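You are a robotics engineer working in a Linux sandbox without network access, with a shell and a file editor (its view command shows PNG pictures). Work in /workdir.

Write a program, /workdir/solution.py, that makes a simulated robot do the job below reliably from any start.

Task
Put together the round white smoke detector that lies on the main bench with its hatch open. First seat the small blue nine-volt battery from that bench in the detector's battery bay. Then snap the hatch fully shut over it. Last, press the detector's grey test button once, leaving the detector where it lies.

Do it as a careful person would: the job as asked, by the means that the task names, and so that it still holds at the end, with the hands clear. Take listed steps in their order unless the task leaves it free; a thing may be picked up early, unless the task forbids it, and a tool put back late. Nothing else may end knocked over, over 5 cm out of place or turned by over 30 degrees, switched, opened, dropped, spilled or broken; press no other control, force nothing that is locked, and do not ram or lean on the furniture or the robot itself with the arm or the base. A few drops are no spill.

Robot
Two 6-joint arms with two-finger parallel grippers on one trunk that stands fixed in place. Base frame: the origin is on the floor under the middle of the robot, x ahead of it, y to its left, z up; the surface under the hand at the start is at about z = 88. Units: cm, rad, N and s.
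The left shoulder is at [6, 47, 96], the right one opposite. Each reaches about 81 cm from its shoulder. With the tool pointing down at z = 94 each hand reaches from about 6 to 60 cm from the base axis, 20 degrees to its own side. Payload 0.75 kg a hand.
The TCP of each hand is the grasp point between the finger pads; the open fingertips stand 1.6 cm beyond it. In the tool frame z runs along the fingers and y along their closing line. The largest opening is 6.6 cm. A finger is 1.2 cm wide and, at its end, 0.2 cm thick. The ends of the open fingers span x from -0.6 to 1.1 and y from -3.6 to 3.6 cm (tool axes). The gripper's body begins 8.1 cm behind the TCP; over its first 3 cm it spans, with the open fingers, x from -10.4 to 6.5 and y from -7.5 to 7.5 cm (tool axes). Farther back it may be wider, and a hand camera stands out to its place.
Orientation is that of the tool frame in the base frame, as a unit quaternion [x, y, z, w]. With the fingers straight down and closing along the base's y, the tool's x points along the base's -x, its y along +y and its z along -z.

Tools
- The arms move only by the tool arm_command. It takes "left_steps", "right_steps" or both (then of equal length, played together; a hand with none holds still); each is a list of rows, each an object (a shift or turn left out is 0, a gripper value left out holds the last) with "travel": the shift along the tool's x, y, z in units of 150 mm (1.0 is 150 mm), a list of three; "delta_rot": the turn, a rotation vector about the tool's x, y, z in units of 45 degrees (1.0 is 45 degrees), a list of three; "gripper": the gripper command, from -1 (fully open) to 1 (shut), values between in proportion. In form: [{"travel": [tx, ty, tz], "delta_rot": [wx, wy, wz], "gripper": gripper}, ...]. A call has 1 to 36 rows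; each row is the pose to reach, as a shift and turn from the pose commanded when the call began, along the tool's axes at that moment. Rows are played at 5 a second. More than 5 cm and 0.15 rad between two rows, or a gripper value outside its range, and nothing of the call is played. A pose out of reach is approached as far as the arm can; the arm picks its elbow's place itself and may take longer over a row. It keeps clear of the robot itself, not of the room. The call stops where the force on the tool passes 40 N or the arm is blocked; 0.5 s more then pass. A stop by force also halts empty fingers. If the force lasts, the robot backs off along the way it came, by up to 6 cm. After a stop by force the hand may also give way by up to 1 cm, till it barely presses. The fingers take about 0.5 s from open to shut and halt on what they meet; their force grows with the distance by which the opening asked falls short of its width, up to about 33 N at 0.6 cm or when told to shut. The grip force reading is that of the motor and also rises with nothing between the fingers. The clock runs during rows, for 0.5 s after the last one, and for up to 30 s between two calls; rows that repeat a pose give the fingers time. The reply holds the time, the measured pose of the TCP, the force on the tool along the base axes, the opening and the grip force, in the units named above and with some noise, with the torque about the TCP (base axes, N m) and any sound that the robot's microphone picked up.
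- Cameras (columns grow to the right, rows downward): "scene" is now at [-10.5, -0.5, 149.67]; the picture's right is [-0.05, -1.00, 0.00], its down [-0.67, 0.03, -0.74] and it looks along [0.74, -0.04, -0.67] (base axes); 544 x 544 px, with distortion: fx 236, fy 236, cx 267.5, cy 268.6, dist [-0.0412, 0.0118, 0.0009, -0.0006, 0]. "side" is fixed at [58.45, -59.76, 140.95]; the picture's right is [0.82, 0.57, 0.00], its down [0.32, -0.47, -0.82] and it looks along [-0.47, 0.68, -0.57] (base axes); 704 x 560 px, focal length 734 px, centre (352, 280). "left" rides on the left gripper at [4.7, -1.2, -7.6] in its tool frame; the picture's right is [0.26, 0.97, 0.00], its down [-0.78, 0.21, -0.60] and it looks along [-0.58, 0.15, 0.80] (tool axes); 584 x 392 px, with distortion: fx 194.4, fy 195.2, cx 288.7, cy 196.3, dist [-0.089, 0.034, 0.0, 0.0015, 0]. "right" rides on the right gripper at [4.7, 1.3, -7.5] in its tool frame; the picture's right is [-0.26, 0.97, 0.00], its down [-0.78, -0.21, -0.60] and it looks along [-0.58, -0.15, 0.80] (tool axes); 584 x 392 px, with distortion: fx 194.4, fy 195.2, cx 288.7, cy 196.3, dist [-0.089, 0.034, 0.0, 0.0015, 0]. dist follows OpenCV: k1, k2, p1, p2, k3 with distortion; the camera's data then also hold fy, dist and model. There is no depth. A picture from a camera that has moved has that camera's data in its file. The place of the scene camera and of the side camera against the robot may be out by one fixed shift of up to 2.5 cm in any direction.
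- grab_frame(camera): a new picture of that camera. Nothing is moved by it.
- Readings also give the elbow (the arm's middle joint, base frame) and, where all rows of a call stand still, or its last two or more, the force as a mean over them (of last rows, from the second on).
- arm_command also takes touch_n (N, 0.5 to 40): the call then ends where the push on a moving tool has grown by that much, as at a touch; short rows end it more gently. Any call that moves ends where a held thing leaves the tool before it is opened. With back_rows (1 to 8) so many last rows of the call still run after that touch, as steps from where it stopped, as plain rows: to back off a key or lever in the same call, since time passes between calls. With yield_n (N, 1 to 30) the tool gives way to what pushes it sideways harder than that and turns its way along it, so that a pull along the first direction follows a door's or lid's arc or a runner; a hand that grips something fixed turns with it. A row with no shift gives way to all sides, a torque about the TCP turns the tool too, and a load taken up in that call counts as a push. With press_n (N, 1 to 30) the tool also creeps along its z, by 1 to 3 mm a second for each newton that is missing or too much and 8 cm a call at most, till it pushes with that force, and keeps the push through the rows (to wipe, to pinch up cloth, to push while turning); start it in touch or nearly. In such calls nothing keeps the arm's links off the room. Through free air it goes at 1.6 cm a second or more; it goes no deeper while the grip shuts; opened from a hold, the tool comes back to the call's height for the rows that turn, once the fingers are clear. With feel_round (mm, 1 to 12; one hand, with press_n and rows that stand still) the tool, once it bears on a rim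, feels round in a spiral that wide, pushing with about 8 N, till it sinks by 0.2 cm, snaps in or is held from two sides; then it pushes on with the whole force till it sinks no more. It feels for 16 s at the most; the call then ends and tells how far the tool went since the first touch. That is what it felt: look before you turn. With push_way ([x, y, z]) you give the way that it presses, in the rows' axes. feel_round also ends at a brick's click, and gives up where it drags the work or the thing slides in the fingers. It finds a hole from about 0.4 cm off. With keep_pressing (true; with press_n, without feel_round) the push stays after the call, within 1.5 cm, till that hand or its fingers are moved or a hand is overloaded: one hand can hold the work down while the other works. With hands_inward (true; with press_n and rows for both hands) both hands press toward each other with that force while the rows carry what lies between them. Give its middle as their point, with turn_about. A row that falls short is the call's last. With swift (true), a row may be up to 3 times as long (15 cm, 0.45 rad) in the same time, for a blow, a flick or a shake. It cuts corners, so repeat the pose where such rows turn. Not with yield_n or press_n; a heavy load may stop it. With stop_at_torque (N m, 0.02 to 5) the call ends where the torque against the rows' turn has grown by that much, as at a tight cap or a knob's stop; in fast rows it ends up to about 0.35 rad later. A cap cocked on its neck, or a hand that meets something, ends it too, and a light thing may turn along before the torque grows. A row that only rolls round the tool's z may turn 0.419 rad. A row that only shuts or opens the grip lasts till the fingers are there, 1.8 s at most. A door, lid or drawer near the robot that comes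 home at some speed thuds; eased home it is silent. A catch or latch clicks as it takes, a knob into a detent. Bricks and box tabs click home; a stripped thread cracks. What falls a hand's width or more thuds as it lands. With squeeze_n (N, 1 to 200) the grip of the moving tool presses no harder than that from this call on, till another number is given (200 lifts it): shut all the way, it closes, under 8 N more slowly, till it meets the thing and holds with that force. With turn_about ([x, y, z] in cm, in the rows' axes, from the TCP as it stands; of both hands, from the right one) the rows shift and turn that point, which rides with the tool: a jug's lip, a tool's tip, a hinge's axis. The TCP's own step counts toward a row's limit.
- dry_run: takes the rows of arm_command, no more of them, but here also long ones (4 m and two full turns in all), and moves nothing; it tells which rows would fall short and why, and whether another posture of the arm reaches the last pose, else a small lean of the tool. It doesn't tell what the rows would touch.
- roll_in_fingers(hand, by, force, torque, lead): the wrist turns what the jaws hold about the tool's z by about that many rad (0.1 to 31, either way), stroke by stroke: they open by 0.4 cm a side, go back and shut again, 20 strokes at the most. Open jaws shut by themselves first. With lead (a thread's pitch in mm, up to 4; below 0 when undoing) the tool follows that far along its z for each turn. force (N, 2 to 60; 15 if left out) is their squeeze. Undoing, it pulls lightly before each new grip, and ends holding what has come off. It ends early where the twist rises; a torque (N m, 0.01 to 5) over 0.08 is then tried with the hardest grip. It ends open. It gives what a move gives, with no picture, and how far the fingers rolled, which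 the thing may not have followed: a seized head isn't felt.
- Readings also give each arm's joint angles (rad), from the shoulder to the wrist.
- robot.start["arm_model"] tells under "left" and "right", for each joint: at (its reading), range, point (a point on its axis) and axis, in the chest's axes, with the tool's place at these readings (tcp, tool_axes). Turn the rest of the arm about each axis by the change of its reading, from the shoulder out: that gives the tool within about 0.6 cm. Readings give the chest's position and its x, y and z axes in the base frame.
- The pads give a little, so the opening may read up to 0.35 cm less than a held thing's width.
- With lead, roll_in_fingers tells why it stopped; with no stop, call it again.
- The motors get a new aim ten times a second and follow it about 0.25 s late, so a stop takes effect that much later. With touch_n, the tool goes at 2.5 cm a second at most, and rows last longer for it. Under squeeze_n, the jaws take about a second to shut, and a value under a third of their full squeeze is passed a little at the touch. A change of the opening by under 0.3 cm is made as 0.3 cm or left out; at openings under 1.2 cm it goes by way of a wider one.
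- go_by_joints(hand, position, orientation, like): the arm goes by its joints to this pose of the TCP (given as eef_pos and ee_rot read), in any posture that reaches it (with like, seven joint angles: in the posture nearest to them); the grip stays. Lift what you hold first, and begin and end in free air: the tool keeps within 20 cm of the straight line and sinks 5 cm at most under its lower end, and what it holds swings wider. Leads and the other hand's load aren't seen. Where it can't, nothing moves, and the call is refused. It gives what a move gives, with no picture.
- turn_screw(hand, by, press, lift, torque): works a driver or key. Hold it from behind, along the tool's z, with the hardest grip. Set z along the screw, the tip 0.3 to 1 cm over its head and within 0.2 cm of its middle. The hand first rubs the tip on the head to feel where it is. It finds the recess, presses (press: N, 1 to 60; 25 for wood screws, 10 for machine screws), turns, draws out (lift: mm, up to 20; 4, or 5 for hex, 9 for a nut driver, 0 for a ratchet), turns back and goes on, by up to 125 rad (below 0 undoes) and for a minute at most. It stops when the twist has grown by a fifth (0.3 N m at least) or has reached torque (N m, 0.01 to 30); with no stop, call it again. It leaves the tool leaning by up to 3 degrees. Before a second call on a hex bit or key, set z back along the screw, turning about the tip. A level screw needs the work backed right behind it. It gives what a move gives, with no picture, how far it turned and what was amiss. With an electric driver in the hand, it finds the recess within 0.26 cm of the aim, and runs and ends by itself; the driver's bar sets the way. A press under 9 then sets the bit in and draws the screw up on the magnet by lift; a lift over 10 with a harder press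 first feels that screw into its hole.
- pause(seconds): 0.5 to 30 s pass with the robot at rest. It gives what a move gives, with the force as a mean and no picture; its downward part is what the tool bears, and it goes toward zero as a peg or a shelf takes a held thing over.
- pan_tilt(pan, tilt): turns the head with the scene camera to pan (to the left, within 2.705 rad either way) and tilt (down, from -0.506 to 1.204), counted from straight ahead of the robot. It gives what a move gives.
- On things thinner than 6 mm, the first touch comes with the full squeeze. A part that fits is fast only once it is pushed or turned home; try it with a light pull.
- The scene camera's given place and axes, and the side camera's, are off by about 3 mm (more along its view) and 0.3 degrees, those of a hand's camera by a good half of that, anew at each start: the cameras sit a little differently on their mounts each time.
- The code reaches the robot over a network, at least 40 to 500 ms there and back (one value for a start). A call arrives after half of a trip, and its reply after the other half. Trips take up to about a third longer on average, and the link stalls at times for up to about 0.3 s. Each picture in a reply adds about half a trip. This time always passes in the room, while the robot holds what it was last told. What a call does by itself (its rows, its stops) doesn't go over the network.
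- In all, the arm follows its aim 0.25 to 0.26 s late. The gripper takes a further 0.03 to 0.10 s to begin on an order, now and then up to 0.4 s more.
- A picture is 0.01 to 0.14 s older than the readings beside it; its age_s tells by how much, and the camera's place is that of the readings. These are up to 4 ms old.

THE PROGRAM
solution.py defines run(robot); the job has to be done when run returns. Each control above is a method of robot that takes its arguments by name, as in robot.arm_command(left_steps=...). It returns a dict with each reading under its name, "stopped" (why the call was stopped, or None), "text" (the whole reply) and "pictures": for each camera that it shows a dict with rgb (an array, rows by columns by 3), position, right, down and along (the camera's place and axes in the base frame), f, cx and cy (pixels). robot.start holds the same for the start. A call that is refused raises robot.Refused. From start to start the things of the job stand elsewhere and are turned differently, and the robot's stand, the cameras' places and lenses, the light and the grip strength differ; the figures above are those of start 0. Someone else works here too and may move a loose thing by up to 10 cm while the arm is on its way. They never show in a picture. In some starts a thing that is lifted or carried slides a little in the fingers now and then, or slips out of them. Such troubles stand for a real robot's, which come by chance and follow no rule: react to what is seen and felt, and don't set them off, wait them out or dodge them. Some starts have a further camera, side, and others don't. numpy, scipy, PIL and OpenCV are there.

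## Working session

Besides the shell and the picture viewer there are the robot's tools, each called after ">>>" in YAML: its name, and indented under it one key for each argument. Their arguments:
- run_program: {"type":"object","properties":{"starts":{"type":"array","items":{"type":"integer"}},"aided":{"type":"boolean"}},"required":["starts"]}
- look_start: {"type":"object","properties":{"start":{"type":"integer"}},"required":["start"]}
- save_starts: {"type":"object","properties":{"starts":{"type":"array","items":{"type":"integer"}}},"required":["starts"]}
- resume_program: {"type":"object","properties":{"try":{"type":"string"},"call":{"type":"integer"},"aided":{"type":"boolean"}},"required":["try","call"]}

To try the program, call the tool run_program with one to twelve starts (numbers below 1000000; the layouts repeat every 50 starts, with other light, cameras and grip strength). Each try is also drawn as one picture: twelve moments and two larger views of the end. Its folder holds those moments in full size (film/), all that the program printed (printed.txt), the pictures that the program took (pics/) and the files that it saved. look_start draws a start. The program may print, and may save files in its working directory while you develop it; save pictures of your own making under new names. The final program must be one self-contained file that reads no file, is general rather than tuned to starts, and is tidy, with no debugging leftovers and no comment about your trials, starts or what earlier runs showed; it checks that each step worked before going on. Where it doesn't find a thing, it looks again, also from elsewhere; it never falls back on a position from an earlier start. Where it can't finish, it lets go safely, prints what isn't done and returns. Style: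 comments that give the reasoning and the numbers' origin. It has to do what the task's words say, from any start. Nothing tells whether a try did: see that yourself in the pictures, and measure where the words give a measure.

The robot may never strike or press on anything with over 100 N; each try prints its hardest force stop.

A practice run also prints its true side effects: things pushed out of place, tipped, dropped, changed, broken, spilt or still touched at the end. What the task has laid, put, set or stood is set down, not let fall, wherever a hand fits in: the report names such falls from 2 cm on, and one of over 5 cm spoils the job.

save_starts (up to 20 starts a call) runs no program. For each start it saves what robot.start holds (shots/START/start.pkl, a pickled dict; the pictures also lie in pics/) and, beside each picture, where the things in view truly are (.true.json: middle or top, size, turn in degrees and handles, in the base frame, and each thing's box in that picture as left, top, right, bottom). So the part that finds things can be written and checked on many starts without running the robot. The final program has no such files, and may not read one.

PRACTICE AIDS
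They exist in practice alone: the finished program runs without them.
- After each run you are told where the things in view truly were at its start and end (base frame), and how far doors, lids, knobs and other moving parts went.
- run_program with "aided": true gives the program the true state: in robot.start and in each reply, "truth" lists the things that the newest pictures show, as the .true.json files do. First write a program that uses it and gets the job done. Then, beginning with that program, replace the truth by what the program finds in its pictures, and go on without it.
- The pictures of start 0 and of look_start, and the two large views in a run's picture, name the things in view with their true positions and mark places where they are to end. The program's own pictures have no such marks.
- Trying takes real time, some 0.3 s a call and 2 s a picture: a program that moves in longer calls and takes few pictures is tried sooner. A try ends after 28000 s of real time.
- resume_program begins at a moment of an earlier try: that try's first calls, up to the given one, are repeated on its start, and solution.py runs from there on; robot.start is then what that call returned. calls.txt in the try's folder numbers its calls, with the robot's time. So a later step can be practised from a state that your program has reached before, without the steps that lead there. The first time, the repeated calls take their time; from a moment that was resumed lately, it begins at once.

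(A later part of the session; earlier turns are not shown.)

View /workdir/runs/037_start194/film.png

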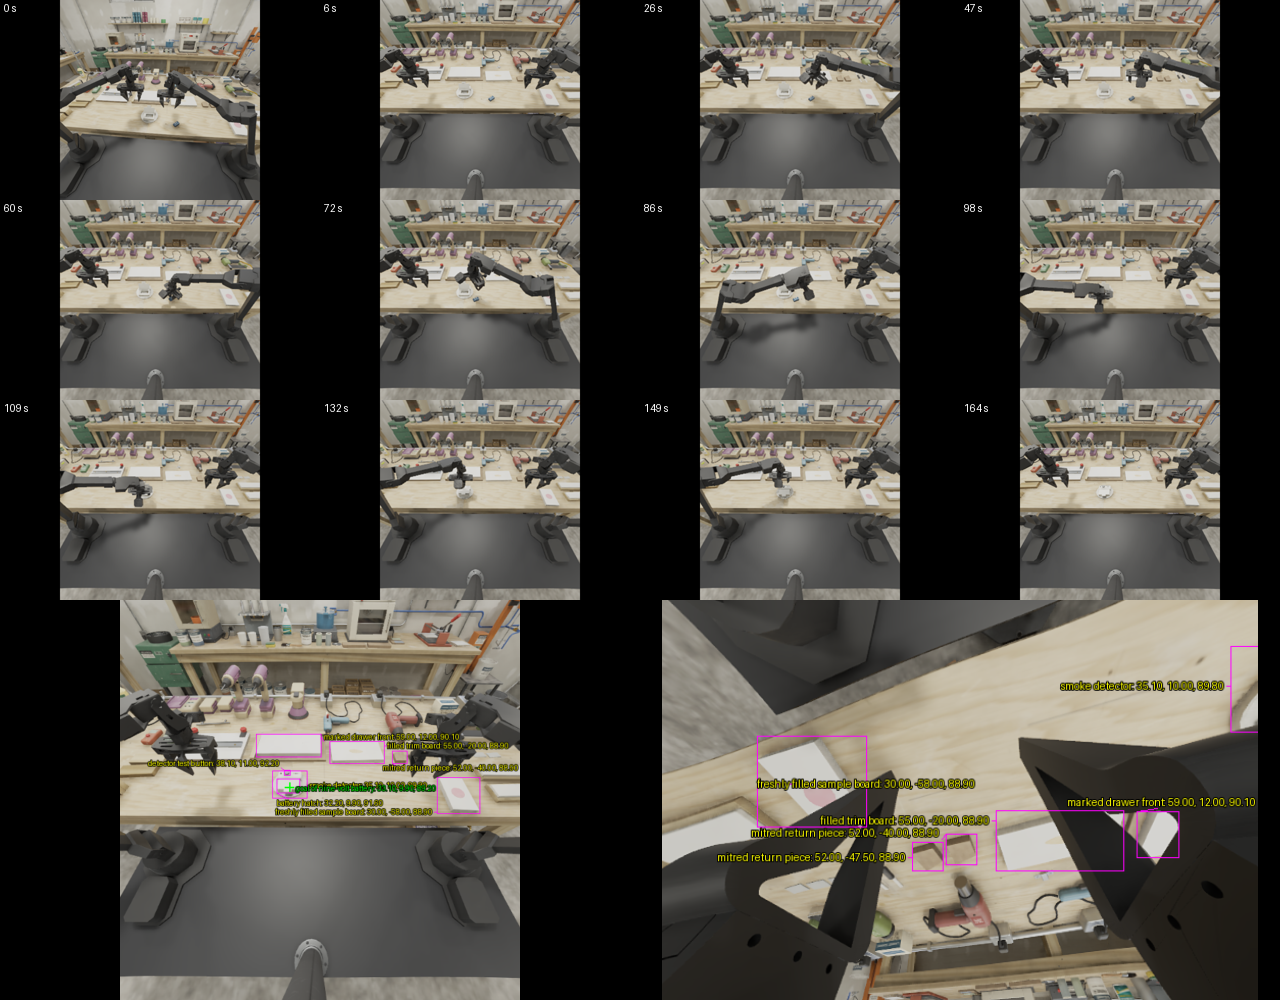

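View /workdir/runs/037_start172/film.png

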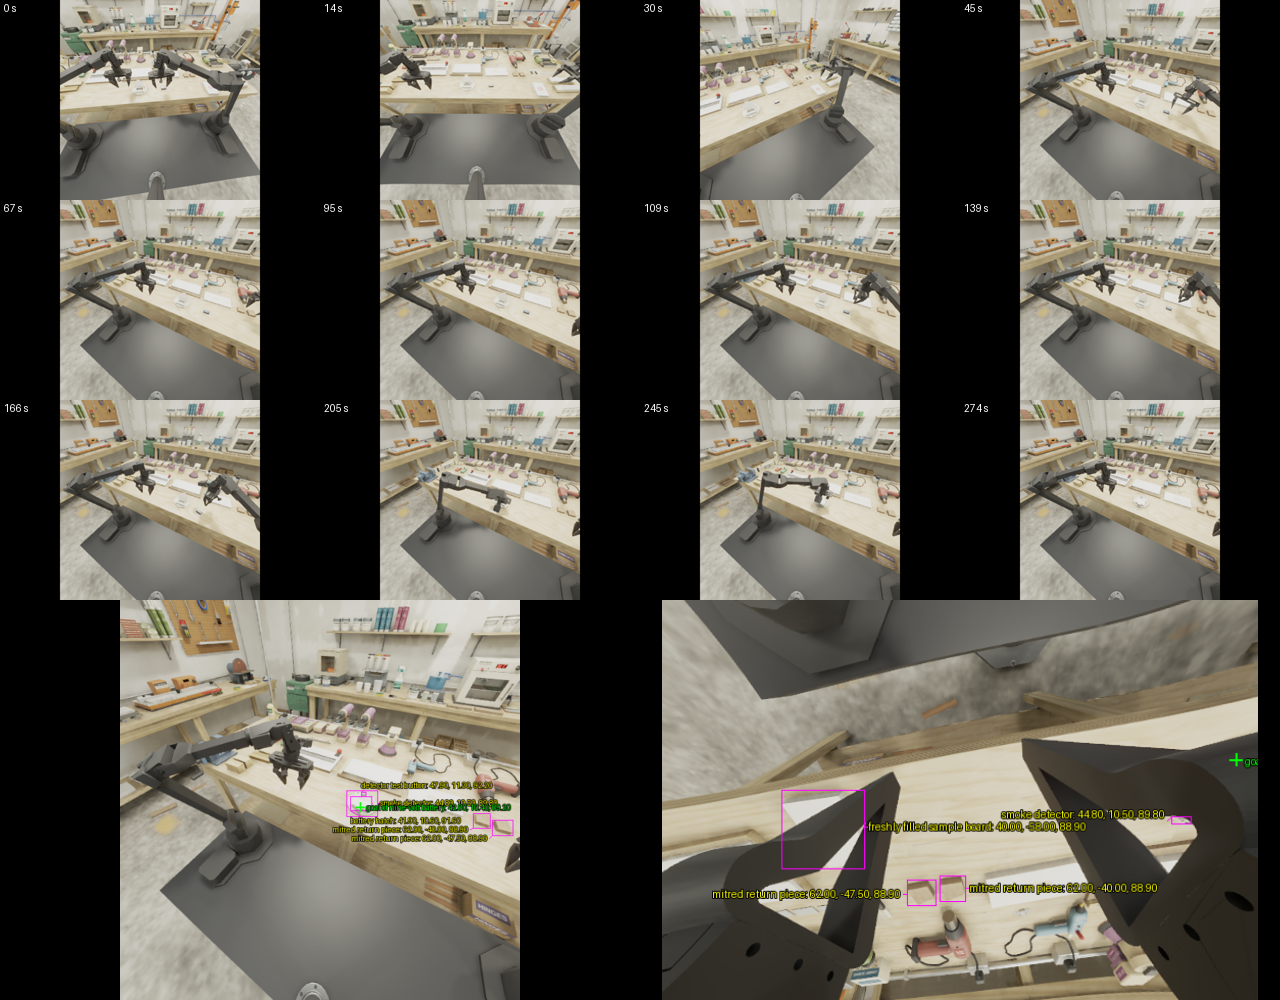

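```bash
cd /workdir && ls runs/037_start172 && cat runs/037_start172/calls.txt | cut -c1-170 | head -130
```

```text
calls.txt
film
film.png
pics
printed.txt
solution.py
1 0.2 s grab_frame
2 0.6 s grab_frame
3 3.3 s arm_command
4 5.5 s arm_command
5 6.8 s pan_tilt
6 7.1 s grab_frame
7 10.8 s arm_command
8 11.1 s grab_frame
9 14.4 s arm_command
10 14.6 s grab_frame
11 20.4 s arm_command
12 22.0 s pan_tilt
13 22.3 s grab_frame
14 25.9 s arm_command
15 26.2 s grab_frame
16 29.8 s arm_command
17 30.1 s grab_frame
18 35.8 s arm_command
19 37.8 s pan_tilt
20 38.0 s grab_frame
21 40.8 s arm_command
22 41.0 s grab_frame
23 45.2 s arm_command
24 45.4 s grab_frame
25 49.4 s arm_command
26 49.6 s grab_frame
27 54.2 s arm_command
28 54.5 s grab_frame
29 60.1 s arm_command
30 60.3 s grab_frame
31 64.3 s arm_command
32 64.5 s grab_frame
33 66.7 s arm_command
34 66.9 s grab_frame
35 70.3 s arm_command
36 70.5 s grab_frame
37 75.9 s arm_command
38 78.3 s arm_command
39 78.5 s grab_frame
40 85.6 s arm_command
41 85.9 s grab_frame
42 95.3 s arm_command
43 101.5 s arm_command
44 101.8 s grab_frame
45 105.5 s arm_command
46 108.8 s arm_command
47 109.1 s grab_frame
48 111.8 s arm_command
49 112.0 s grab_frame
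50 120.0 s arm_command
51 120.2 s grab_frame
52 123.1 s arm_command
53 124.9 s arm_command
54 129.3 s arm_command
55 129.7 s grab_frame
56 133.0 s arm_command
57 133.3 s grab_frame
58 139.1 s arm_command
59 139.4 s grab_frame
60 142.0 s arm_command
61 142.3 s grab_frame
62 144.8 s arm_command
63 145.0 s grab_frame
64 146.9 s arm_command
65 148.4 s arm_command
66 150.2 s arm_command
67 150.4 s grab_frame
68 156.8 s arm_command
69 157.1 s grab_frame
70 159.4 s arm_command
71 161.0 s arm_command
72 162.8 s arm_command
73 163.0 s grab_frame
74 165.5 s arm_command
75 168.7 s arm_command
76 173.5 s arm_command
77 173.8 s grab_frame
78 182.5 s arm_command
79 187.5 s arm_command
80 188.0 s grab_frame
81 190.7 s arm_command
82 190.9 s grab_frame
83 193.4 s arm_command
84 193.7 s grab_frame
85 195.7 s arm_command
86 197.5 s arm_command
87 197.8 s grab_frame
88 201.7 s arm_command
89 201.9 s grab_frame
90 205.3 s arm_command
91 205.6 s grab_frame
92 207.5 s arm_command
93 207.8 s grab_frame
94 209.9 s arm_command
95 210.2 s grab_frame
96 212.6 s arm_command
97 214.4 s arm_command
98 215.7 s arm_command
99 217.9 s arm_command
100 218.2 s grab_frame
101 221.0 s arm_command
102 224.2 s arm_command
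103 226.0 s arm_command
104 228.0 s arm_command
105 228.3 s grab_frame
106 232.3 s arm_command
107 232.6 s grab_frame
108 242.1 s arm_command
109 244.5 s arm_command
110 244.8 s grab_frame
111 248.3 s arm_command
112 251.0 s arm_command
113 252.8 s arm_command
114 254.6 s arm_command
115 254.8 s grab_frame
116 258.6 s arm_command
117 258.8 s grab_frame
118 260.6 s arm_command
119 263.2 s arm_command
120 264.8 s arm_command
121 266.6 s arm_command
122 273.7 s arm_command
```

```bash
cd /workdir && ls runs/037_start172/pics | grep png | tr '\n' ' '; echo; sed -n 420,900p solution.py
```

```text
000_left.png 000_right.png 000_scene.png 000_side.png 001_left.png 002_right.png 007_scene.png 009_right.png 012_right.png 016_scene.png 018_right.png 021_right.png 025_scene.png 027_right.png 030_right.png 032_right.png 035_right.png 038_right.png 040_right.png 043_right.png 045_right.png 049_left.png 052_left.png 057_right.png 061_right.png 063_right.png 066_right.png 071_right.png 073_right.png 076_right.png 078_right.png 080_right.png 085_right.png 088_right.png 092_right.png 097_left.png 101_left.png 103_left.png 106_left.png 109_left.png 111_left.png 114_left.png 116_left.png 118_left.png 124_left.png 129_left.png 132_left.png 135_left.png 141_left.png 144_left.png 
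PLATE = Solid(box((-4.19, 4.19), (-5.5, -0.06), (-0.17, -0.03)))
TAB = Solid(box((-1.46, 1.46), (-7.07, -5.44), (-0.17, 0.24)))

DISC_MARKS = edges(circle(0, 0, DECK, RADIUS, 80), WHITE_INSIDE, step=0.5)
TOP_MARKS = np.vstack(
    [edges(circle(*LAMP, 0.4, 10), BLACK_INSIDE)]
    + [edges(box(xs, ys, [3.95]), DARK_LINE, 0.1, 0.2) for xs, ys in (      # the straight strokes of 'TEST'
        ((1.53, 2.13), [3.24]), ([1.83], (2.57, 3.17)), ((3.47, 4.07), [3.24]), ([3.77], (2.57, 3.17)),
        ((2.3, 2.75), [3.24]), ([2.28], (2.62, 3.24)), ((2.3, 2.75), [2.62]))])
BAY_MARKS = np.vstack(
    [edges(box(BAY_X, BAY_Y, [RIM])[[0, 2, 3, 1, 0]], DARK_INSIDE, step=0.2),
     edges(box((-4.16, 4.16), (-4.94, 0.2), [RIM])[[1, 0, 2, 3]], ANY_EDGE, step=0.5)]
    + [edges(box(xs, ys, [RIM]), DARK_LINE, 0.08) for xs, ys in (           # seams between the walls
        ([-3.29], (-4.8, 0.1)), ([3.29], (-4.8, -3.6)), ([3.29], (-0.4, 0.1)),
        ((-3.2, -2.55), [-3.5]), ((-3.2, -2.55), [-0.5]))])


def hatch_pose(angle):
    return pose(HINGE, (-np.radians(angle), 0, 0))


def disc_edges(eye):
    return DISC_MARKS


class Detector:
    """The detector's shape with its hatch at an angle."""

    def __init__(self, angle):
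        self.angle = angle
        self.hatch = [part.moved(hatch_pose(angle)) for part in (PLATE, TAB)]
        self.solids = [HOUSING, KNOB] + WALLS + self.hatch
        # Points along its outer edges, for keeping a hand clear of it.
        ridges = [circle(0, 0, DECK, RADIUS), box((-4.16, 4.16), (-4.94, 0.3), [RIM])[[0, 1, 3, 2, 0]],
                  box((-4.4, 4.4), (0.5, 5.2), [4.2])[[0, 1, 3, 2, 0]], [BUTTON, LAMP]]
        ridges += [part.corners[[1, 5, 7, 3, 1]] for part in self.hatch]
        self.points = np.vstack([edges(ridge, ANY_EDGE, step=1.0)[:, :3] for ridge in ridges])

    def unhidden(self, eye, *marks):
        marks = np.vstack(marks)
        return marks[~hidden(marks[:, :3], eye, self.solids)]

    def disc_edges(self, eye):
        return self.unhidden(eye, DISC_MARKS)

    def hatch_edges(self, eye):
        marks = self.unhidden(eye, *[edges(part.outline(eye), ANY_EDGE) for part in self.hatch])
        # Along the hinge, white meets white.
        return marks[norm(marks[:, 1:3] - HINGE[1:], axis=1) > 0.4]

    def body_edges(self, eye):
        """The fixed edges that tell how it is turned."""
        bay = [BAY_MARKS] if self.angle > 45 else []
        return self.unhidden(eye, TOP_MARKS, edges(KNOB.outline(eye), ANY_EDGE),
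                             edges(VENT.outline(eye), BLACK_INSIDE), *bay)

    def edges(self, eye):
        return np.vstack([self.disc_edges(eye), self.body_edges(eye), self.hatch_edges(eye)])


# ---------------------------------------------------------------------------
# Finding the things in a picture
# ---------------------------------------------------------------------------

BENCH = 88.0                          # its height, as given
CELL = 0.5                            # of the bench's map: about a pixel of the head's camera
READ = 0.42                           # the label correlates by over 0.45, or under 0.3 the wrong way round


def bench_map(view, z):
    """The arms' part of the bench, seen from above: each cell's place and colours."""
    x, y = np.meshgrid(np.arange(5, 80, CELL), np.arange(-70, 70, CELL))
    places = np.dstack([x, y, np.full_like(x, z)])
    colours = view.colours(view.pixels(places))
    colours[~view.shows(places.reshape(-1, 3)).reshape(x.shape)] = np.nan
    return places, colours


def spot_discs(view):
    """Poses, best first, where the inside of a 14 cm circle is whiter than the wood round it."""
    places, colours = bench_map(view, BENCH + DECK)
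    # The arms and the robot's stand are far darker than wood or white, and say nothing.
    blue = np.where(colours[..., 0] > np.nanpercentile(colours[..., 0], 90) - 0.7, colours[..., 1], np.nan)
    votes = np.zeros(blue.shape, np.float32)
    for way in circle(0, 0, 0, 1, 32)[1:, 1::-1]:
        inner, outer = (np.roll(blue, -np.rint(way * radius / CELL).astype(int), (0, 1))
                        for radius in (RADIUS - 1.0, RADIUS + 1.2))
        votes += np.nan_to_num(np.tanh((inner - outer) / 0.07)) / 32
    votes = cv2.GaussianBlur(votes, (0, 0), 1.0)
    peaks = (votes == cv2.dilate(votes, np.ones((15, 15)))) & (votes > 0.33)
    # The corner of a white board gets votes too, but has no round edge.
    discs = [view.fit(disc_edges, pose(place - DECK * UP), (1.5, 1.5, 0.7, 1.5, 1.5, 0.1), (5, 3, 2))
             for place in places[peaks][np.argsort(-votes[peaks])][:10]]
    scored = sorted(((view.score(disc_edges, T), T) for T in discs), key=lambda item: -item[0])
    return [T for score, T in scored if score > 0.45]


def fit_detector(view, shape, guesses):
    """The best fit from these poses, or None. Right poses score 0.7 to 0.95."""
    fits = []
    for guess in guesses:
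        T = view.fit(shape.edges, guess, (1, 1, 1, 3, 3, 4), (9, 6, 4, 2, 2))
        # The base's edge tells the distance, and the parts on it the turn.
        turn = max(view.score(shape.body_edges, T), view.score(shape.hatch_edges, T))
        if min(view.score(shape.disc_edges, T), turn) > 0.55 and lean_of(T) < 9:
            fits.append((view.score(shape.edges, T), T))
    score, T = max(fits, key=lambda fit: fit[0], default=(0, None))
    return T if score > 0.62 and len(view.visible(shape.edges, T)) > 90 else None


def follow_detector(view, shape, guess):
    """The detector's pose within 3 cm of a guess, or None."""
    return fit_detector(view, shape, [guess] + view.search(shape.edges, guess, 3.0, 4))


def find_detector(view, shape):
    """The detector's pose, wherever and however it lies in the picture, or None."""
    for disc in spot_discs(view)[:2]:
        turns = [disc @ flat(0, 0, 0, yaw) for yaw in np.radians(np.arange(0, 360, 5))]
        turns.sort(key=lambda T: -view.score(shape.body_edges, T, 2.0))
        found = fit_detector(view, shape, turns[:6])
        if found is not None:
            return found
    return None


def wood_colour(view):
    """The usual greyness and blueness of the bench's brighter half."""
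    _, colours = bench_map(view, BENCH)
    return np.nanmedian(colours[colours[..., 0] > np.nanpercentile(colours[..., 0], 50)], axis=0)


def spot_batteries(view, z):
    """Level poses, likeliest first, of patches of about the battery's size at height z."""
    grey, blue = np.moveaxis(view.layers - wood_colour(view), -1, 0)
    # Glare can bleach the top till it is only as blue as white is; the sides stay dark.
    odd = (blue + 0.2 * np.maximum(-grey, 0)) * view.free()
    found = []
    # The levels run from plain blue down to bleached; sizes allow for shadow and blur.
    for level in (0.45, 0.3, 0.18, 0.11, 0.06):
        mask = cv2.morphologyEx((odd > level).astype(np.uint8), cv2.MORPH_CLOSE, np.ones((3, 3)))
        for contour in cv2.findContours(mask, cv2.RETR_LIST, cv2.CHAIN_APPROX_NONE)[0]:
            if len(contour) < 12 or cv2.contourArea(contour, True) > 0:
                continue
            border = view.on_plane(contour[:, 0].astype(float), z)
            (x, y), sides, angle = cv2.minAreaRect(border[:, :2].astype(np.float32))
            if 1.3 < min(sides) < 6 and 3 < max(sides) < 9 and 5 < x < 66 and abs(y) < 70:
                T = flat(x, y, z, np.radians(angle + 90 * (sides[1] > sides[0])))
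                found.append(view.fit(battery_outline, T, (1, 1, 0.5, 2, 2, 20), (4, 3, 2)))
    found.sort(key=lambda T: -view.score(battery_outline, T))
    return [T for i, T in enumerate(found) if all(differs(T, better, 3.0, 180) for better in found[:i])]


def label_match(view, T):
    """How well the label's print correlates with the picture."""
    points = apply(T, FACE)
    seen = view.shows(points.reshape(-1, 3)).reshape(INK.shape)
    if seen.mean() < 0.3 or apply(inv(T), view.eye)[2] < 2:
        return 0.0

    def blurred(image, size):
        return cv2.GaussianBlur(image * seen, (0, 0), size) / (cv2.GaussianBlur(np.float32(seen), (0, 0), size) + 1e-3)

    def detail(image, floor):
        # What has the size of a stroke, with its contrast evened out; that leaves glare out.
        strokes = blurred(image, 2) - blurred(image, 5)
        strokes = (strokes / (np.sqrt(blurred(strokes ** 2, 10)) + floor))[seen]
        return unit(strokes - strokes.mean())

    return detail(view.colours(view.pixels(points))[..., 0], 0.003) @ detail(INK, 0.1)


def fit_battery(view, guesses, span):
    """The best fit within span cm of these poses, with its scores for outline and label.

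    Only the top is used: in the bay, the dark gaps would be taken for the dark sides.
    """
    fits, spread = [], (1, 1, 1, 6, 6, 10)
    for guess in guesses:
        for start in [guess] + view.search(battery_top, guess, span, 3):
            rough = view.fit(battery_top, start, spread, (6, 4, 2))
            # A highlight on the rounded edge can mislead the outline, so the print gets a try too.
            for T in (rough, view.fit(battery_print, rough, spread, (4, 3, 2), start)):
                T = view.fit(battery_face, T, spread, (2, 1.5, 1.5), start)
                whole = len(view.visible(battery_top, T)) > 50
                fits.append((T, view.score(battery_top, T) * whole, label_match(view, T)))
    return max(fits, key=lambda fit: fit[1] / 2 + fit[2])


def find_battery(view, z):
    """The battery's pose, wherever it lies in the picture near the height z, or None."""
    patches = spot_batteries(view, z)[:3]
    # Most likely it lies flat; after a slip it may lean on something.
    for leans in ([(0, 0, 0)], [(0.45, 0, 0), (-0.45, 0, 0), (0, 0.45, 0), (0, -0.45, 0)]):
        for patch in patches:
            guesses = [patch @ flat(0, 0, 0, yaw) @ pose(rotvec=lean) for yaw in (0, np.pi) for lean in leans]
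            T, outline, label = fit_battery(view, guesses, 1.5)
            if outline > 0.4 and label > READ:
                return T
    return None


def follow_battery(view, guesses, span):
    """The battery's pose, expected near one of the guesses, or None."""
    T, outline, label = fit_battery(view, guesses, span)
    if outline > 0.4 and label > READ:
        return T
    found = find_battery(view, guesses[0][2, 3])
    # Glare can wipe out the label; a clear outline in the expected place will do then.
    return T if found is None and outline > 0.8 and label > 0.2 else found


def find_neighbours(view, battery, detector):
    """Points on white things other than the detector near the battery, taken to be as high as it is."""
    steps = np.arange(-7, 7, 0.25)
    places = battery[:3, 3] + box(steps, steps, [BATTERY[2] / 2])
    seen = view.behind([BATTERY_BOX], battery).shows(places)
    seen &= BATTERY_BOX.moved(battery).distance(places) > 0.3
    seen &= norm(places - detector[:3, 3], axis=1) > RADIUS + 1.5
    grey, blue = np.moveaxis(view.colours(view.pixels(places[None]))[0] - wood_colour(view), -1, 0)
    # White is bluer than wood by 0.08 or more; what is under 2 cm across is glare or a fringe.
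    white = np.uint8(seen & (blue > 0.07) & (grey > -0.35)).reshape(len(steps), -1)
    return places[cv2.morphologyEx(white, cv2.MORPH_OPEN, np.ones((9, 9))).ravel() > 0]


def hatch_angle(view, T):
    """The angle, in degrees, at which the hatch's outline fits the picture best."""
    def score(angle, reach):
        return view.score(Detector(angle).hatch_edges, T, reach)

    coarse = max(np.arange(0, HATCH_OPEN + 1, 5), key=lambda angle: score(angle, 2.0))
    return max(np.clip(coarse + np.arange(-4, 5), 0, HATCH_OPEN), key=lambda angle: score(angle, 1.0))


def largest_piece(mask):
    """The largest connected part of a mask of the bench; the median filter takes out knots and seams."""
    _, pieces = cv2.connectedComponents(cv2.medianBlur(mask.astype(np.uint8), 5))
    return np.uint8(pieces == 1 + np.argmax(np.bincount(pieces.ravel(), minlength=2)[1:]))


class Bench:
    """What the head's picture shows of the bench: its bare wood, and what may be the battery."""

    def __init__(self, view):
        self.places, colours = bench_map(view, BENCH)
        grey, blue = np.moveaxis(colours, -1, 0)
        lit = grey > np.nanpercentile(grey, 90) - 0.6
        # Wood is what most lit cells look like; white things are bluer by 0.08 or more.
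        near = lit & (self.places[..., 0] < 50)
        bare = lit & (np.abs(blue - np.median(blue[near]) + 0.025) < 0.075)
        wood = largest_piece(bare)
        # A patch with hardly any bare wood round it is under the bench, or part of the clutter.
        self.patches = [T[:3, 3] for T in spot_batteries(view, BENCH + 1)
                        if wood[norm(self.places - T[:3, 3], axis=-1) < 7].mean() > 0.35][:2]
        # Glare is as pale as a white thing, but within 1 cm it changes no more than wood does.
        change = cv2.morphologyEx(np.nan_to_num(colours), cv2.MORPH_GRADIENT, np.ones((5, 5)))
        glare = near & (grey > np.median(grey[near]) - 0.1) & (change < (0.08, 0.07)).all(-1)
        self.bare = largest_piece(bare | glare)

    def vacate(self, place):
        """Count the battery's own place as bare; with its shadow, it covers 4 cm round its middle."""
        self.bare[norm((self.places - place)[..., :2], axis=-1) < 4] = 1

    def spots(self, room):
        """Places, 3 cm apart, with so many cm of bare wood all round."""
        rooms = cv2.distanceTransform(np.pad(self.bare, 1), cv2.DIST_L2, 5)[1:-1, 1:-1] * CELL
        return self.places[::6, ::6][rooms[::6, ::6] >= room]


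# ---------------------------------------------------------------------------
# The arms
# ---------------------------------------------------------------------------

OPEN = 6.6                            # largest finger opening
TIP = np.array([0.3, 0.0, 1.6])       # middle of the fingertips' end edges, tool frame
JOINTS = [0, 1, 3, 4, 5, 6]           # the third of the seven readings is no joint
WRIST = 20.0                          # from the TCP back to the wrist's centre

# Friction makes a joint stand still till its command is this far ahead (rad), and the
# servos yield this much to a torque (rad per N m); both measured by moving each joint to and fro.
PLAY = np.array([1.6, 17.0, 5.5, 2.0, 4.0, 2.5]) * 1e-3
YIELD = np.array([4.0, 6.7, 3.2, 7.0, 7.0, 7.0]) * 1e-3
IDLE_TORQUE = np.array([0.0, 0.73, 0.0, 0.0, 0.0, 0.0])      # N m, read with no lead at all


def pointing(tip, yaw, tilt=0.0, roll=0.0):
    """The tool's pose with its fingertips at tip and its x (the camera's side) towards yaw.

    With tilt the fingers lean towards that side, which lengthens the reach that way
    and brings the camera over the fingertips; roll leans them across it. In degrees.
    """
    yaw, tilt, roll = np.radians([yaw, tilt, roll])
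    T = flat(*tip, yaw) @ pose(rotvec=(np.pi, 0, 0))
    return T @ pose(rotvec=(0, tilt, 0)) @ pose(rotvec=(roll, 0, 0)) @ pose(-TIP)


class Link:
    """The robot, with its latest readings and a count of the clicks it has heard."""

    def __init__(self, robot):
        self.robot, self.reading, self.clicks = robot, robot.start, 0
        self.model = robot.start['arm_model']

    def call(self, name, **arguments):
        """Use one of the robot's controls, and keep what it tells."""
        try:
            reply = getattr(self.robot, name)(**arguments)
        except self.robot.Refused as refusal:
            raise Trouble(f'{name} was refused: {refusal}') from refusal
        if 'clock' in reply:
            self.reading = reply
        self.clicks += 'click' in str(reply.get('heard'))
        return reply

    def picture(self, camera):
        return self.call('grab_frame', camera=camera)['pictures'][camera]


class Arm:
    """Kinematics and moves of one arm."""

    def __init__(self, link, name):
        self.link, self.name = link, name
        model = link.model[name]
        chest = np.eye(4)
        chest[:3, :3] = np.transpose(link.reading['chest axes'])
        chest[:3, 3] = link.reading['chest position']
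        self.zero = np.array(model['at'])[JOINTS]
        self.limits = np.array(model['range'])[JOINTS].T
        self.points = apply(chest, np.array(model['point'])[JOINTS])
        self.axes = unit(np.array(model['axis'])[JOINTS] @ chest[:3, :3].T)
        self.tool = chest @ pose(model['tcp'], Rot.from_matrix(np.transpose(model['tool_axes'])).as_rotvec())
        self.shoulder, elbow, wrist = self.points[[1, 2, 4]]
        self.upper, self.lower = norm(elbow - self.shoulder), norm(wrist - elbow)
        self.handed = -np.sign(self.axes[5] @ self.tool[:3, 2])     # the wrists count their roll opposite ways
        self.lead = np.zeros(6)       # how far each joint's command is ahead of the joint
        self.skew = np.eye(3)         # how the tool is truly turned against its reading

    def get(self, key):
        return self.link.reading[f'{self.name}_{key}']

    def pose(self):
        return turned(pose(self.get('eef_pos'), Rot.from_quat(self.get('ee_rot')).as_rotvec()), self.skew)

    def gap(self):
        return self.get('finger_gap')

    def joints(self):
        # The tool's pose is read more finely than the joint angles are.
        return self.solve(self.pose(), np.array(self.get('joint angles'))[JOINTS])

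    def forward(self, q):
        """The tool's pose and the Jacobian at joint angles q."""
        T, axes, points = np.eye(4), [], []
        turns = Rot.from_rotvec(self.axes * (q - self.zero)[:, None]).as_matrix()
        for axis, point, R in zip(self.axes, self.points, turns):
            axes.append(T[:3, :3] @ axis)
            points.append(apply(T, point))
            link = np.eye(4)
            link[:3, :3], link[:3, 3] = R, point - R @ point
            T = T @ link
        T = T @ self.tool
        return turned(T, self.skew), np.vstack([np.cross(axes, T[:3, 3] - points).T, np.transpose(axes)])

    def solve(self, T, q):
        """Joint angles near q that bring the tool to T, or as near as they can."""
        weight = np.array([1, 1, 1, WRIST, WRIST, WRIST])
        for _ in range(40):
            at, jacobian = self.forward(q)
            error = np.r_[T[:3, 3] - at[:3, 3], rotvec_of(T @ inv(at))] * weight
            if norm(error) < 2e-3:
                break
            A = jacobian * weight[:, None]
            step = np.linalg.solve(A.T @ A + 0.3 * np.eye(6), A.T @ error)
            q = q + step * min(1.0, 0.5 / np.abs(step).max())
            q[:5] = np.clip(q[:5], *self.limits[:, :5])
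        return q

    def bends(self, T):
        """With the tool at T, elbow up: the cm left to stretch, and the wrist's pitch and roll."""
        T = turned(T, self.skew.T)
        out = T[:3, 3] - WRIST * T[:3, 2] - self.shoulder
        span, way = norm(out), unit(out)
        along = min((span ** 2 + self.upper ** 2 - self.lower ** 2) / (2 * span), self.upper)
        forearm = unit(out - along * way - np.sqrt(self.upper ** 2 - along ** 2) * unit(UP - way[2] * way))
        x, y, z = forearm @ T[:3, :3]
        return self.upper + self.lower - span, np.arccos(np.clip(z, -1, 1)), np.arctan2(-y, -x) * self.handed

    def ease(self, T):
        """How far T is inside the arm's limits, in cm; a wrist angle counts by the hand's length."""
        slack, pitch, roll = self.bends(T)
        # A wrist that is nearly straight would have to spin for small turns of the tool.
        wrist = WRIST * min(self.limits[1, 4] - pitch, pitch - 0.3, self.limits[1, 5] - abs(roll))
        # Within 18 cm of its shoulder, the gripper's body could meet the arm's own foot.
        return min(slack, wrist, norm((T[:3, 3] - self.shoulder)[:2]) - 18)

    def within_reach(self, T, slack=2.0):
        """T, drawn in towards the shoulder as far as need be."""
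        out = T[:3, 3] - WRIST * T[:3, 2] @ self.skew - self.shoulder
        most = np.sqrt(max((self.upper + self.lower - slack) ** 2 - out[2] ** 2, 0))
        return shifted(T, -unit(out * (1, 1, 0)) * max(norm(out[:2]) - most, 0))

    def line(self, q0, target, speed, bulge=np.zeros(3)):
        """Joint angles, row by row, from q0 along a straight or bulging line of the TCP to target."""
        here = self.forward(q0)[0]
        if norm(rotvec_of(inv(here) @ target)) < 0.4 and norm(target[:3, 3] - here[:3, 3]) < 15:
            q1 = self.solve(target, q0)
        else:
            # The wrist may have to roll the long way round, as it can't pass its stop.
            q1 = self.solve(target, np.r_[self.zero[:5], self.bends(target)[2]])
            q1[5] = wrapped(q1[5])
        q1[5] = np.clip(q1[5], *self.limits[:, 5])
        way = self.forward(q1)[0][:3, 3] - here[:3, 3]
        # Five rows a second, of which none may turn by more than 0.15 rad.
        turn = abs((q1 - q0)[5]) + np.abs(q1 - q0)[[0, 3]].sum() + abs((q1 - q0)[[1, 2, 4]].sum())
        count = int(np.ceil(max((norm(way) + 2 * norm(bulge)) * 5 / speed, turn / 0.12, 1)))
        path = []
        for s in np.arange(1, count) / count:
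            q = q0 + s * (q1 - q0)
            T = self.forward(q)[0]
            T[:3, 3] = here[:3, 3] + s * way + min(1, 4 * s, 4 - 4 * s) * bulge
            path.append(self.solve(self.within_reach(T, 0.3), q))
        return path + [q1]

    def feel_lead(self):
        """Each joint's lead from the force reading, which is that of the motors' torques."""
        T, jacobian = self.forward(self.joints())
        jacobian[:3] += np.cross(jacobian[3:].T, -WRIST * T[:3, 2] @ self.skew).T
        force = self.link.reading.get(f'{self.name}_mean force', self.get('ft_force'))
        torque = jacobian.T @ np.r_[np.array(force) / 100, self.get('ft_torque')]
        return (IDLE_TORQUE - torque) * YIELD

    def commands(self, path):
        """The commands for a joint path, each leading its joint by the joint's play."""
        commands = [path[0] + self.lead]
        for before, q in zip(path, path[1:]):
            self.lead = np.where(np.abs(q - before) > 5e-4, PLAY * np.sign(q - before), self.lead)
            commands.append(q + self.lead)
        return commands

    def play(self, commands, gap=None):
        """Play joint commands, of which the first stands now. Returns why it was stopped, or None."""
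        poses = [turned(self.forward(commands[0])[0], self.skew.T)]
        for q in commands[1:]:
            last = poses[-1]
            step = inv(last) @ turned(self.forward(q)[0], self.skew.T)
            # A row may take 5 cm and 0.15 rad at the most.
            parts = int(max(norm(step[:3, 3]) / 4.5, norm(rotvec_of(step)) / 0.14)) + 1
            poses += [last @ pose(step[:3, 3] * s, rotvec_of(step) * s)
                      for s in np.arange(1, parts + 1) / parts]
        for first in range(0, len(poses) - 1, 34):
            origin = inv(poses[first])
            rows = [self.row(origin @ T, gap) for T in poses[first + 1:first + 35]]
            # Repeating the last row lets the arm arrive and gives a mean of the force.
            stopped = self.send(rows + rows[-1:] * 2)
            if stopped:
                return stopped
        return None

    def send(self, rows):
        reply = self.link.call('arm_command', **{f'{self.name}_steps': rows})
        self.lead[:3] = self.feel_lead()[:3]
        return reply['stopped']

    @staticmethod
    def row(step, gap=None):
        """A step and a finger opening in the command's units of 15 cm and 45 degrees."""
        row = {'travel': (step[:3, 3] / 15).tolist(),
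               'delta_rot': (rotvec_of(step) / (np.pi / 4)).tolist()}
        if gap is not None:
            row['gripper'] = float(np.clip(1 - 2 * gap / OPEN, -1, 1))
        return row

    def follow(self, path, gap=None):
        """Go along a joint path. Returns why it was stopped, or None.

        Within 4 cm of full stretch, the joints' friction alone reads as 30 to 40 N and
        can stop a move in free air. There the path is taken up again, a few times.
        """
        for _ in range(6):
            stopped = self.play(self.commands(path), gap)
```

```bash
cd /workdir && sed -n 900,1260p solution.py
```

```text
            stopped = self.play(self.commands(path), gap)
            if 'force' not in str(stopped) or self.bends(self.pose())[0] > 4:
                break
            here = self.joints()
            path = [here] + path[1 + np.argmin(norm(path[:-1] - here, axis=1)):]
        return stopped

    def move(self, *targets, speed, gap=None):
        """Go through these poses at speed (cm/s). Returns why it was stopped, or None."""
        path = [self.joints()]
        for target in targets:
            path += self.line(path[-1], target, speed)
        return self.follow(path, gap)

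    def press(self, T, forces):
        """Touch at the pose T and bear down with each force in turn (N), till something clicks.

        Aiming below the contact would push at a slant, since the arm is softer one way than
        another, and drag a light thing along. So each joint's command is put ahead by
        just what a vertical force makes that joint yield.
        """
        start = self.joints()
        path = [start] + self.line(start, T, speed=2.5)
        commands, jacobian = self.commands(path), self.forward(path[-1])[1]
        give = -YIELD * (jacobian[2] + np.cross(jacobian[3:].T, T[:3, :3] @ TIP)[:, 2]) / 100
        for before, force in zip((0, *forces), forces):
            # About 5 N go into the shoulder's friction.
            commands += [path[-1] + give * (share + 5) for share in np.linspace(before, force, 4)[1:]]
            self.lead = commands[-1] - path[-1]
            if self.play(commands) or self.link.clicks:
                return
            commands = commands[-1:]

    def back_off(self, target):
        """Leave what the fingers bear on. The first move may do no more than unload the joints."""
        for _ in range(3):
            self.move(target, speed=6)
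            if not differs(self.pose(), target, 0.8, 180):
                return

    def lift(self, height):
        self.back_off(self.within_reach(shifted(self.pose(), height * UP), 0.3))

    def swing(self, target):
        """Have the robot find its own way to a pose in free air, with the elbow up."""
        like = self.solve(target, np.r_[self.zero[:5], self.bends(target)[2]])
        self.link.call('go_by_joints', hand=self.name, position=target[:3, 3].tolist(),
                       orientation=Rot.from_matrix(self.skew.T @ target[:3, :3]).as_quat().tolist(),
                       like=np.insert(like, 2, 0).tolist())
        self.lead[:3] = self.feel_lead()[:3]

    def grip(self, gap):
        self.send([self.row(np.eye(4), gap)] * 3)


class Hand(Arm):
    """An arm with its camera."""

    def __init__(self, link, name):
        super().__init__(link, name)
        # The camera sits a little off its given place; the fingertips in its picture tell how.
        picture = self.picture()
        self.mount = inv(self.pose()) @ camera_pose(picture)
        view, marks = View(picture, self.mount), finger_edges(self.gap())
        T = view.fit(lambda eye: marks, np.eye(4), (0.3, 0.3, 0.3, 0.2, 0.2, 0.2), (14, 8, 4, 2, 2))
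        if view.score(lambda eye: marks, T) > 0.7:
            self.mount = inv(T) @ self.mount

    def picture(self):
        return self.link.picture(self.name)

    def view(self, picture):
        T = self.pose()
        return View(picture, T @ self.mount).behind(finger_solids(self.gap()), T)

    def level_by(self, T):
        """Correct the tool's reading by the lean that a level thing seems to have; returns its pose."""
        seen = inv(self.pose()) @ T
        self.skew = tipping(T[:3, 2], UP) @ self.skew
        return self.pose() @ seen

    def vantages(self, place, height):
        """Poses, best first, with the fingertips at height and place in sight between them."""
        sight, roll = unit(TIP - self.mount[:3, 3]), self.bends(self.pose())[2]
        options = []
        for yaw, tilt in itertools.product(range(0, 360, 20), (42, 25, 10, -10)):
            T = pointing(place, yaw, tilt)
            ray = T[:3, :3] @ sight
            T = shifted(T, ray * (height - place[2]) / ray[2])
            # The picture is wide enough for a hand that falls up to 8 cm short.
            near = self.within_reach(T, 2.5)
            short = norm(near[:3, 3] - T[:3, 3])
            if short < 8 and self.ease(near) > 2:
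                # Straight down, a glossy top glares; far aslant, it's small. Rolling the wrist takes time.
                slant = abs(np.arccos(-ray[2]) - 0.3)
                options.append((6 * slant + short + abs(self.bends(near)[2] - roll), near))
        return [T for _, T in sorted(options, key=lambda option: option[0])]


# ---------------------------------------------------------------------------
# The job
#
# One hand works at a time. The things' poses are kept as that hand last saw
# them, so that the errors of its readings cancel when it goes for them; the
# last centimetres are always steered by a fresh picture.
# ---------------------------------------------------------------------------

CLEAR = 14.0                          # over the bench: the open hatch's 10.5 cm and some air
HEAD_POSES = ((0.0, 0.95), (-0.5, 0.8), (0.5, 0.8))      # pan and tilt: ahead, right and left
# A hand's picture covers some 30 cm, so these places cover what the arms can reach.
SWEEP = [np.array([x, y, BENCH]) for y in (-15, -40, 15, 40) for x in (32, 48)]

# A grip is the tool's pose in the battery's frame, with the width between the pads.
# The bay leaves no room for fingers, and the open hatch none for a hand over it, so the
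# battery goes in held by its ends, with the hand leaning back from the hatch.
BAY_GRIPS = [(pointing((0, 0, 0.1), 90, tilt), BATTERY[0]) for tilt in (25, 33)]
BENCH_GRIPS = [(pointing((0, 0, 0), yaw, tilt), BATTERY[0] if yaw % 180 else BATTERY[1])
               for yaw in (0, 180, 90, 270) for tilt in (0, 14, 27, -14)]

# The battery's way in, in the detector's frame, and how far it may be off at each pose:
# lengthwise, crosswise and in height. It passes 0.7 cm over the rim and ends with its plain
# end 0.3 cm from the wall, its studs over the springs' slopes and its rounded lower edges
# well inside the rim, where they can't catch and roll it over.
WAY_IN = [(flat(0.3, -8.3, 5.15), (1.5, 1.5, 0.7)),
          (flat(0.3, -2.0, 5.1), (0.27, 0.22, 0.7)),
          (flat(0.3, -2.0, 3.92), (0.35, 0.28, 0.2))]
# Let go there, it drops at its plain end, and its studs come to rest on the springs.
ON_SPRINGS = pose((0.6, -2.0, 3.1), (0, np.radians(-28), 0))


def opening(width):
    """Room enough for the arm's play of 0.5 cm either way, and little more, lest a finger meet something."""
    return min(width + 1.9, OPEN)


class Workplace:
    """Two hands and a head at the bench: getting about, and finding the things."""

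    def __init__(self, robot):
        self.link = Link(robot)
        self.hands = [Hand(self.link, name) for name in ('left', 'right')]
        self.away = list(self.hands)              # the hands that are not parked
        self.hand = None                          # the one at work
        self.shape = Detector(HATCH_OPEN)         # the detector as it was last seen
        self.shapes = [self.shape]                # and as it may be by now
        self.detector = self.battery = None       # their poses
        self.neighbours = np.zeros((0, 3))        # points on things that lie close to the battery
        self.held = None                          # the battery in the tool's frame, while it is gripped
        self.bench = None                         # what the head last saw
        self.offset = np.zeros(3)                 # from where the head sees a thing to where a hand does

    def level(self):
        """The bench's height."""
        return BENCH if self.detector is None else self.detector[2, 3]

    def clearance(self, T, gap, load=()):
        """The room between the detector and a hand at T; the fingers need 1 cm less than the rest."""
        points = apply(inv(T) @ self.detector, self.shape.points)
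        return min([solid.distance(points).min() for solid in [*HAND_BODY, *load]]
                   + [solid.distance(points).min() + 1 for solid in finger_solids(gap)])

    def margin(self, hand, T, gap):
        """By how many cm a pose has more than 2 cm of reach and 1.2 cm of room to spare."""
        ease = hand.ease(T) - 2.0
        if ease < -2:
            return ease
        # A neighbour is low, and can only be in the way of the fingertips, which need 0.4 cm.
        beside = min(solid.distance(apply(inv(T), self.neighbours)).min(initial=9) for solid in finger_solids(gap))
        return min(ease, self.clearance(T, gap) - 1.2, 2 * (beside - 0.4))

    def go(self, *targets, speed, gap=None):
        """A move that should meet nothing."""
        stopped = self.hand.move(*targets, speed=speed, gap=gap)
        if stopped:
            raise Trouble(f'the {self.hand.name} hand was stopped: {stopped}')

    def raised(self, T):
        """T, with the fingertips over the top of everything."""
        return self.hand.within_reach(shifted(T, max(self.level() + CLEAR - apply(T, TIP)[2], 0) * UP))

    def fly(self, target, gap=OPEN):
        """Take the empty hand up, and over to a pose or the place above it."""
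        here = self.hand.pose()
        if differs(here, self.raised(here), 1, 180):
            self.go(self.raised(here), speed=15)
        self.go(self.raised(target), speed=20, gap=gap)
        # The robot holds back a hand whose line would take it too near the robot's own body.
        if differs(self.hand.pose(), self.raised(target), 5, 25):
            self.hand.swing(self.raised(target))

    def park(self):
        """Draw the hands back to their own sides, out of the head's view of the bench."""
        while self.away:
            self.hand = self.away[-1]
            self.fly(pointing((24, 0.7 * self.hand.shoulder[1], BENCH + 18), 180))
            self.away.pop()
        self.hand = None

    def nearest_first(self, place):
        return sorted(self.hands, key=lambda hand: norm(place - hand.shoulder))

    def survey(self, pan, tilt):
        """Look at the bench with the head; returns the view."""
        self.park()
        self.link.call('pan_tilt', pan=pan, tilt=tilt)
        picture = self.link.picture('scene')
        view = View(picture, camera_pose(picture))
        self.bench = Bench(view)
        return view

    def pictures(self, hand, place, count):
        """Pictures of a place by this hand, each from another side."""
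        eyes = []
        for T in hand.vantages(place, self.level() + CLEAR):
            eye = (T @ hand.mount)[:3, 3]
            if len(eyes) < count and all(norm(eye - other) > 8 for other in eyes):
                eyes.append(eye)
                if hand is not self.hand:
                    self.park()
                    self.hand, self.away = hand, [hand]
                self.fly(T)
                yield hand.picture()

    def recognise(self, view, find):
        """Take the detector's pose and shape from the best of the fits that find gives; say if there is one."""
        fits = [(shape, find(view, shape)) for shape in self.shapes]
        fits = [(shape, T) for shape, T in fits if T is not None]
        if fits:
            self.shape, found = max(fits, key=lambda fit: view.score(fit[0].edges, fit[1]))
            self.detector = self.hand.level_by(found)
        return bool(fits)

    def inspect_detector(self, hand, place):
        """Put this hand to work by having it find the detector at a place."""
        return any(self.recognise(hand.view(picture), find_detector)
                   for picture in self.pictures(hand, place + 3 * UP, 2))

    def locate_detector(self, hand):
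        """Look where it last was, with this hand; else where the head sees it; else all over."""
        if hand and self.detector is not None and self.inspect_detector(hand, self.detector[:3, 3]):
            return
        for head in HEAD_POSES:
            for disc in spot_discs(self.survey(*head))[:2]:
                place = np.r_[disc[:2, 3], BENCH]
                # The hand on the battery's side is needed first, so it may as well look first.
                for hand in self.nearest_first((self.bench.patches + [place])[0]):
                    if self.inspect_detector(hand, place):
                        # The head's camera is out by 2.5 cm at most, and the arm by about 1 cm.
                        if norm(self.detector[:3, 3] - place) < 4.5:
                            self.offset = self.detector[:3, 3] - place
                        return
        if not any(self.inspect_detector(self.nearest_first(place)[0], place) for place in SWEEP):
            raise Impasse('no smoke detector was found')

    def battery_places(self):
        """Where to look for the battery, the likeliest place first."""
        if self.battery is None:
            yield from (place + self.offset for place in self.bench.patches[:1])
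        else:
            yield self.battery[:3, 3]
        for head in HEAD_POSES:
            self.survey(*head)
            yield from (place + self.offset for place in self.bench.patches)
            if head is HEAD_POSES[0]:
                yield apply(self.detector, SEAT[:3, 3])
        yield from SWEEP

    def locate_battery(self):
        """Look at one place after another, with a hand that can, till the label is read."""
        for place in self.battery_places():
            place = np.r_[place[:2], self.level() + 1]
            able = [hand for hand in self.nearest_first(place) if hand.vantages(place, self.level() + CLEAR)]
            if not able:
                continue
            if self.hand not in able:
                self.locate_detector(able[0])
            for picture in self.pictures(self.hand, place, 2):
                self.see_detector(picture)
                view = self.hand.view(picture).behind(self.shape.solids, self.detector)
                found = find_battery(view, self.level() + 1.5)
                if found is not None:
                    self.battery, self.neighbours = found, find_neighbours(view, found, self.detector)
                    self.bench.vacate(found[:3, 3] - self.offset)
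                    return
        raise Impasse('no battery was found that lies with its label up')

    def see_detector(self, picture):
        """Bring the detector's pose up to date, if it's near and enough of it shows."""
        # From farther off, the error of the arm's reading would outweigh what the picture tells.
        if norm(self.hand.pose()[:2, 3] - self.detector[:2, 3]) > 16:
            return False
        view = self.hand.view(picture)
        if self.battery is not None:
            view = view.behind([BATTERY_BOX], self.battery)
        return self.recognise(view, functools.partial(follow_detector, guess=self.detector))

    def glance(self):
        """A fresh view for seeing the battery in, and whether the detector was seen."""
        picture = self.hand.picture()
        seen = self.see_detector(picture)
        return self.hand.view(picture).behind(self.shape.solids, self.detector), seen

    def look(self, *guesses):
        """See the lying battery again, and say whether the detector was seen with it."""
        for stepped in (False, True):
            view, both = self.glance()
            found = follow_battery(view, [self.detector @ guess for guess in guesses] or [self.battery], 2.5)
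            if found is not None:
                self.battery, self.neighbours = found, find_neighbours(view, found, self.detector)
                return both
            # Glare can wipe out the label. A step back by 0.3 of the distance turns the view by 15 degrees.
            here = self.hand.pose()
            way = 0.4 * UP - unit(here[:3, 0] * (1, 1, 0))
            back = self.hand.within_reach(shifted(here, 0.3 * norm(view.eye - self.battery[:3, 3]) * way))
            if stepped or self.margin(self.hand, back, self.hand.gap()) < -0.5:
                raise Trouble('the battery is not in sight')
            self.go(back, speed=10)

    def look_at_load(self):
        """See how the battery sits in the fingers, and say whether both it and the detector were seen."""
        view, both = self.glance()
        expected = self.hand.pose() @ self.held
        found = follow_battery(view, [expected], 0.9)
        if found is None:
            return False
        # Seen face on, its lean is good to 3 degrees only: a small change counts by a third.
        if not differs(found, expected, 0.5, 7):
            found = turned(found, tipping(found[:3, 2], unit(found[:3, 2] + 2 * expected[:3, 2])))
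        self.battery, self.held = found, inv(self.hand.pose()) @ found
        return both


class Job(Workplace):
    """The three steps, and what they share."""

    def __init__(self, robot):
        super().__init__(robot)
        self.misses = []                          # picks that failed: the hand, the grip and where the battery lay

    def persist(self, step, tries):
        """Do a step. After a trouble let go, find the detector afresh and begin the step again."""
        self.link.clicks = 0
        for attempt in range(1, tries + 1):
            try:
                if attempt > 1 or self.hand is None:
                    self.locate_detector(self.hand)
                return step()
            except Trouble as trouble:
                if attempt == tries:
                    raise Impasse(trouble) from trouble
                print(f'Trying again: {trouble}.')
                self.let_go()

    def let_go(self):
        """Put the battery down if it is held, and get the fingers clear."""
        with contextlib.suppress(Trouble):
            if self.held is not None:
                # From the bay, the only way with room is the one it came by: over the rim and out in front.
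                if norm((self.battery - self.detector)[:2, 3]) < RADIUS:
                    self.hand.lift(max(self.level() + RIM + 2 - self.battery[2, 3], 0))
                    self.carry(self.detector @ WAY_IN[0][0], speed=4)
```

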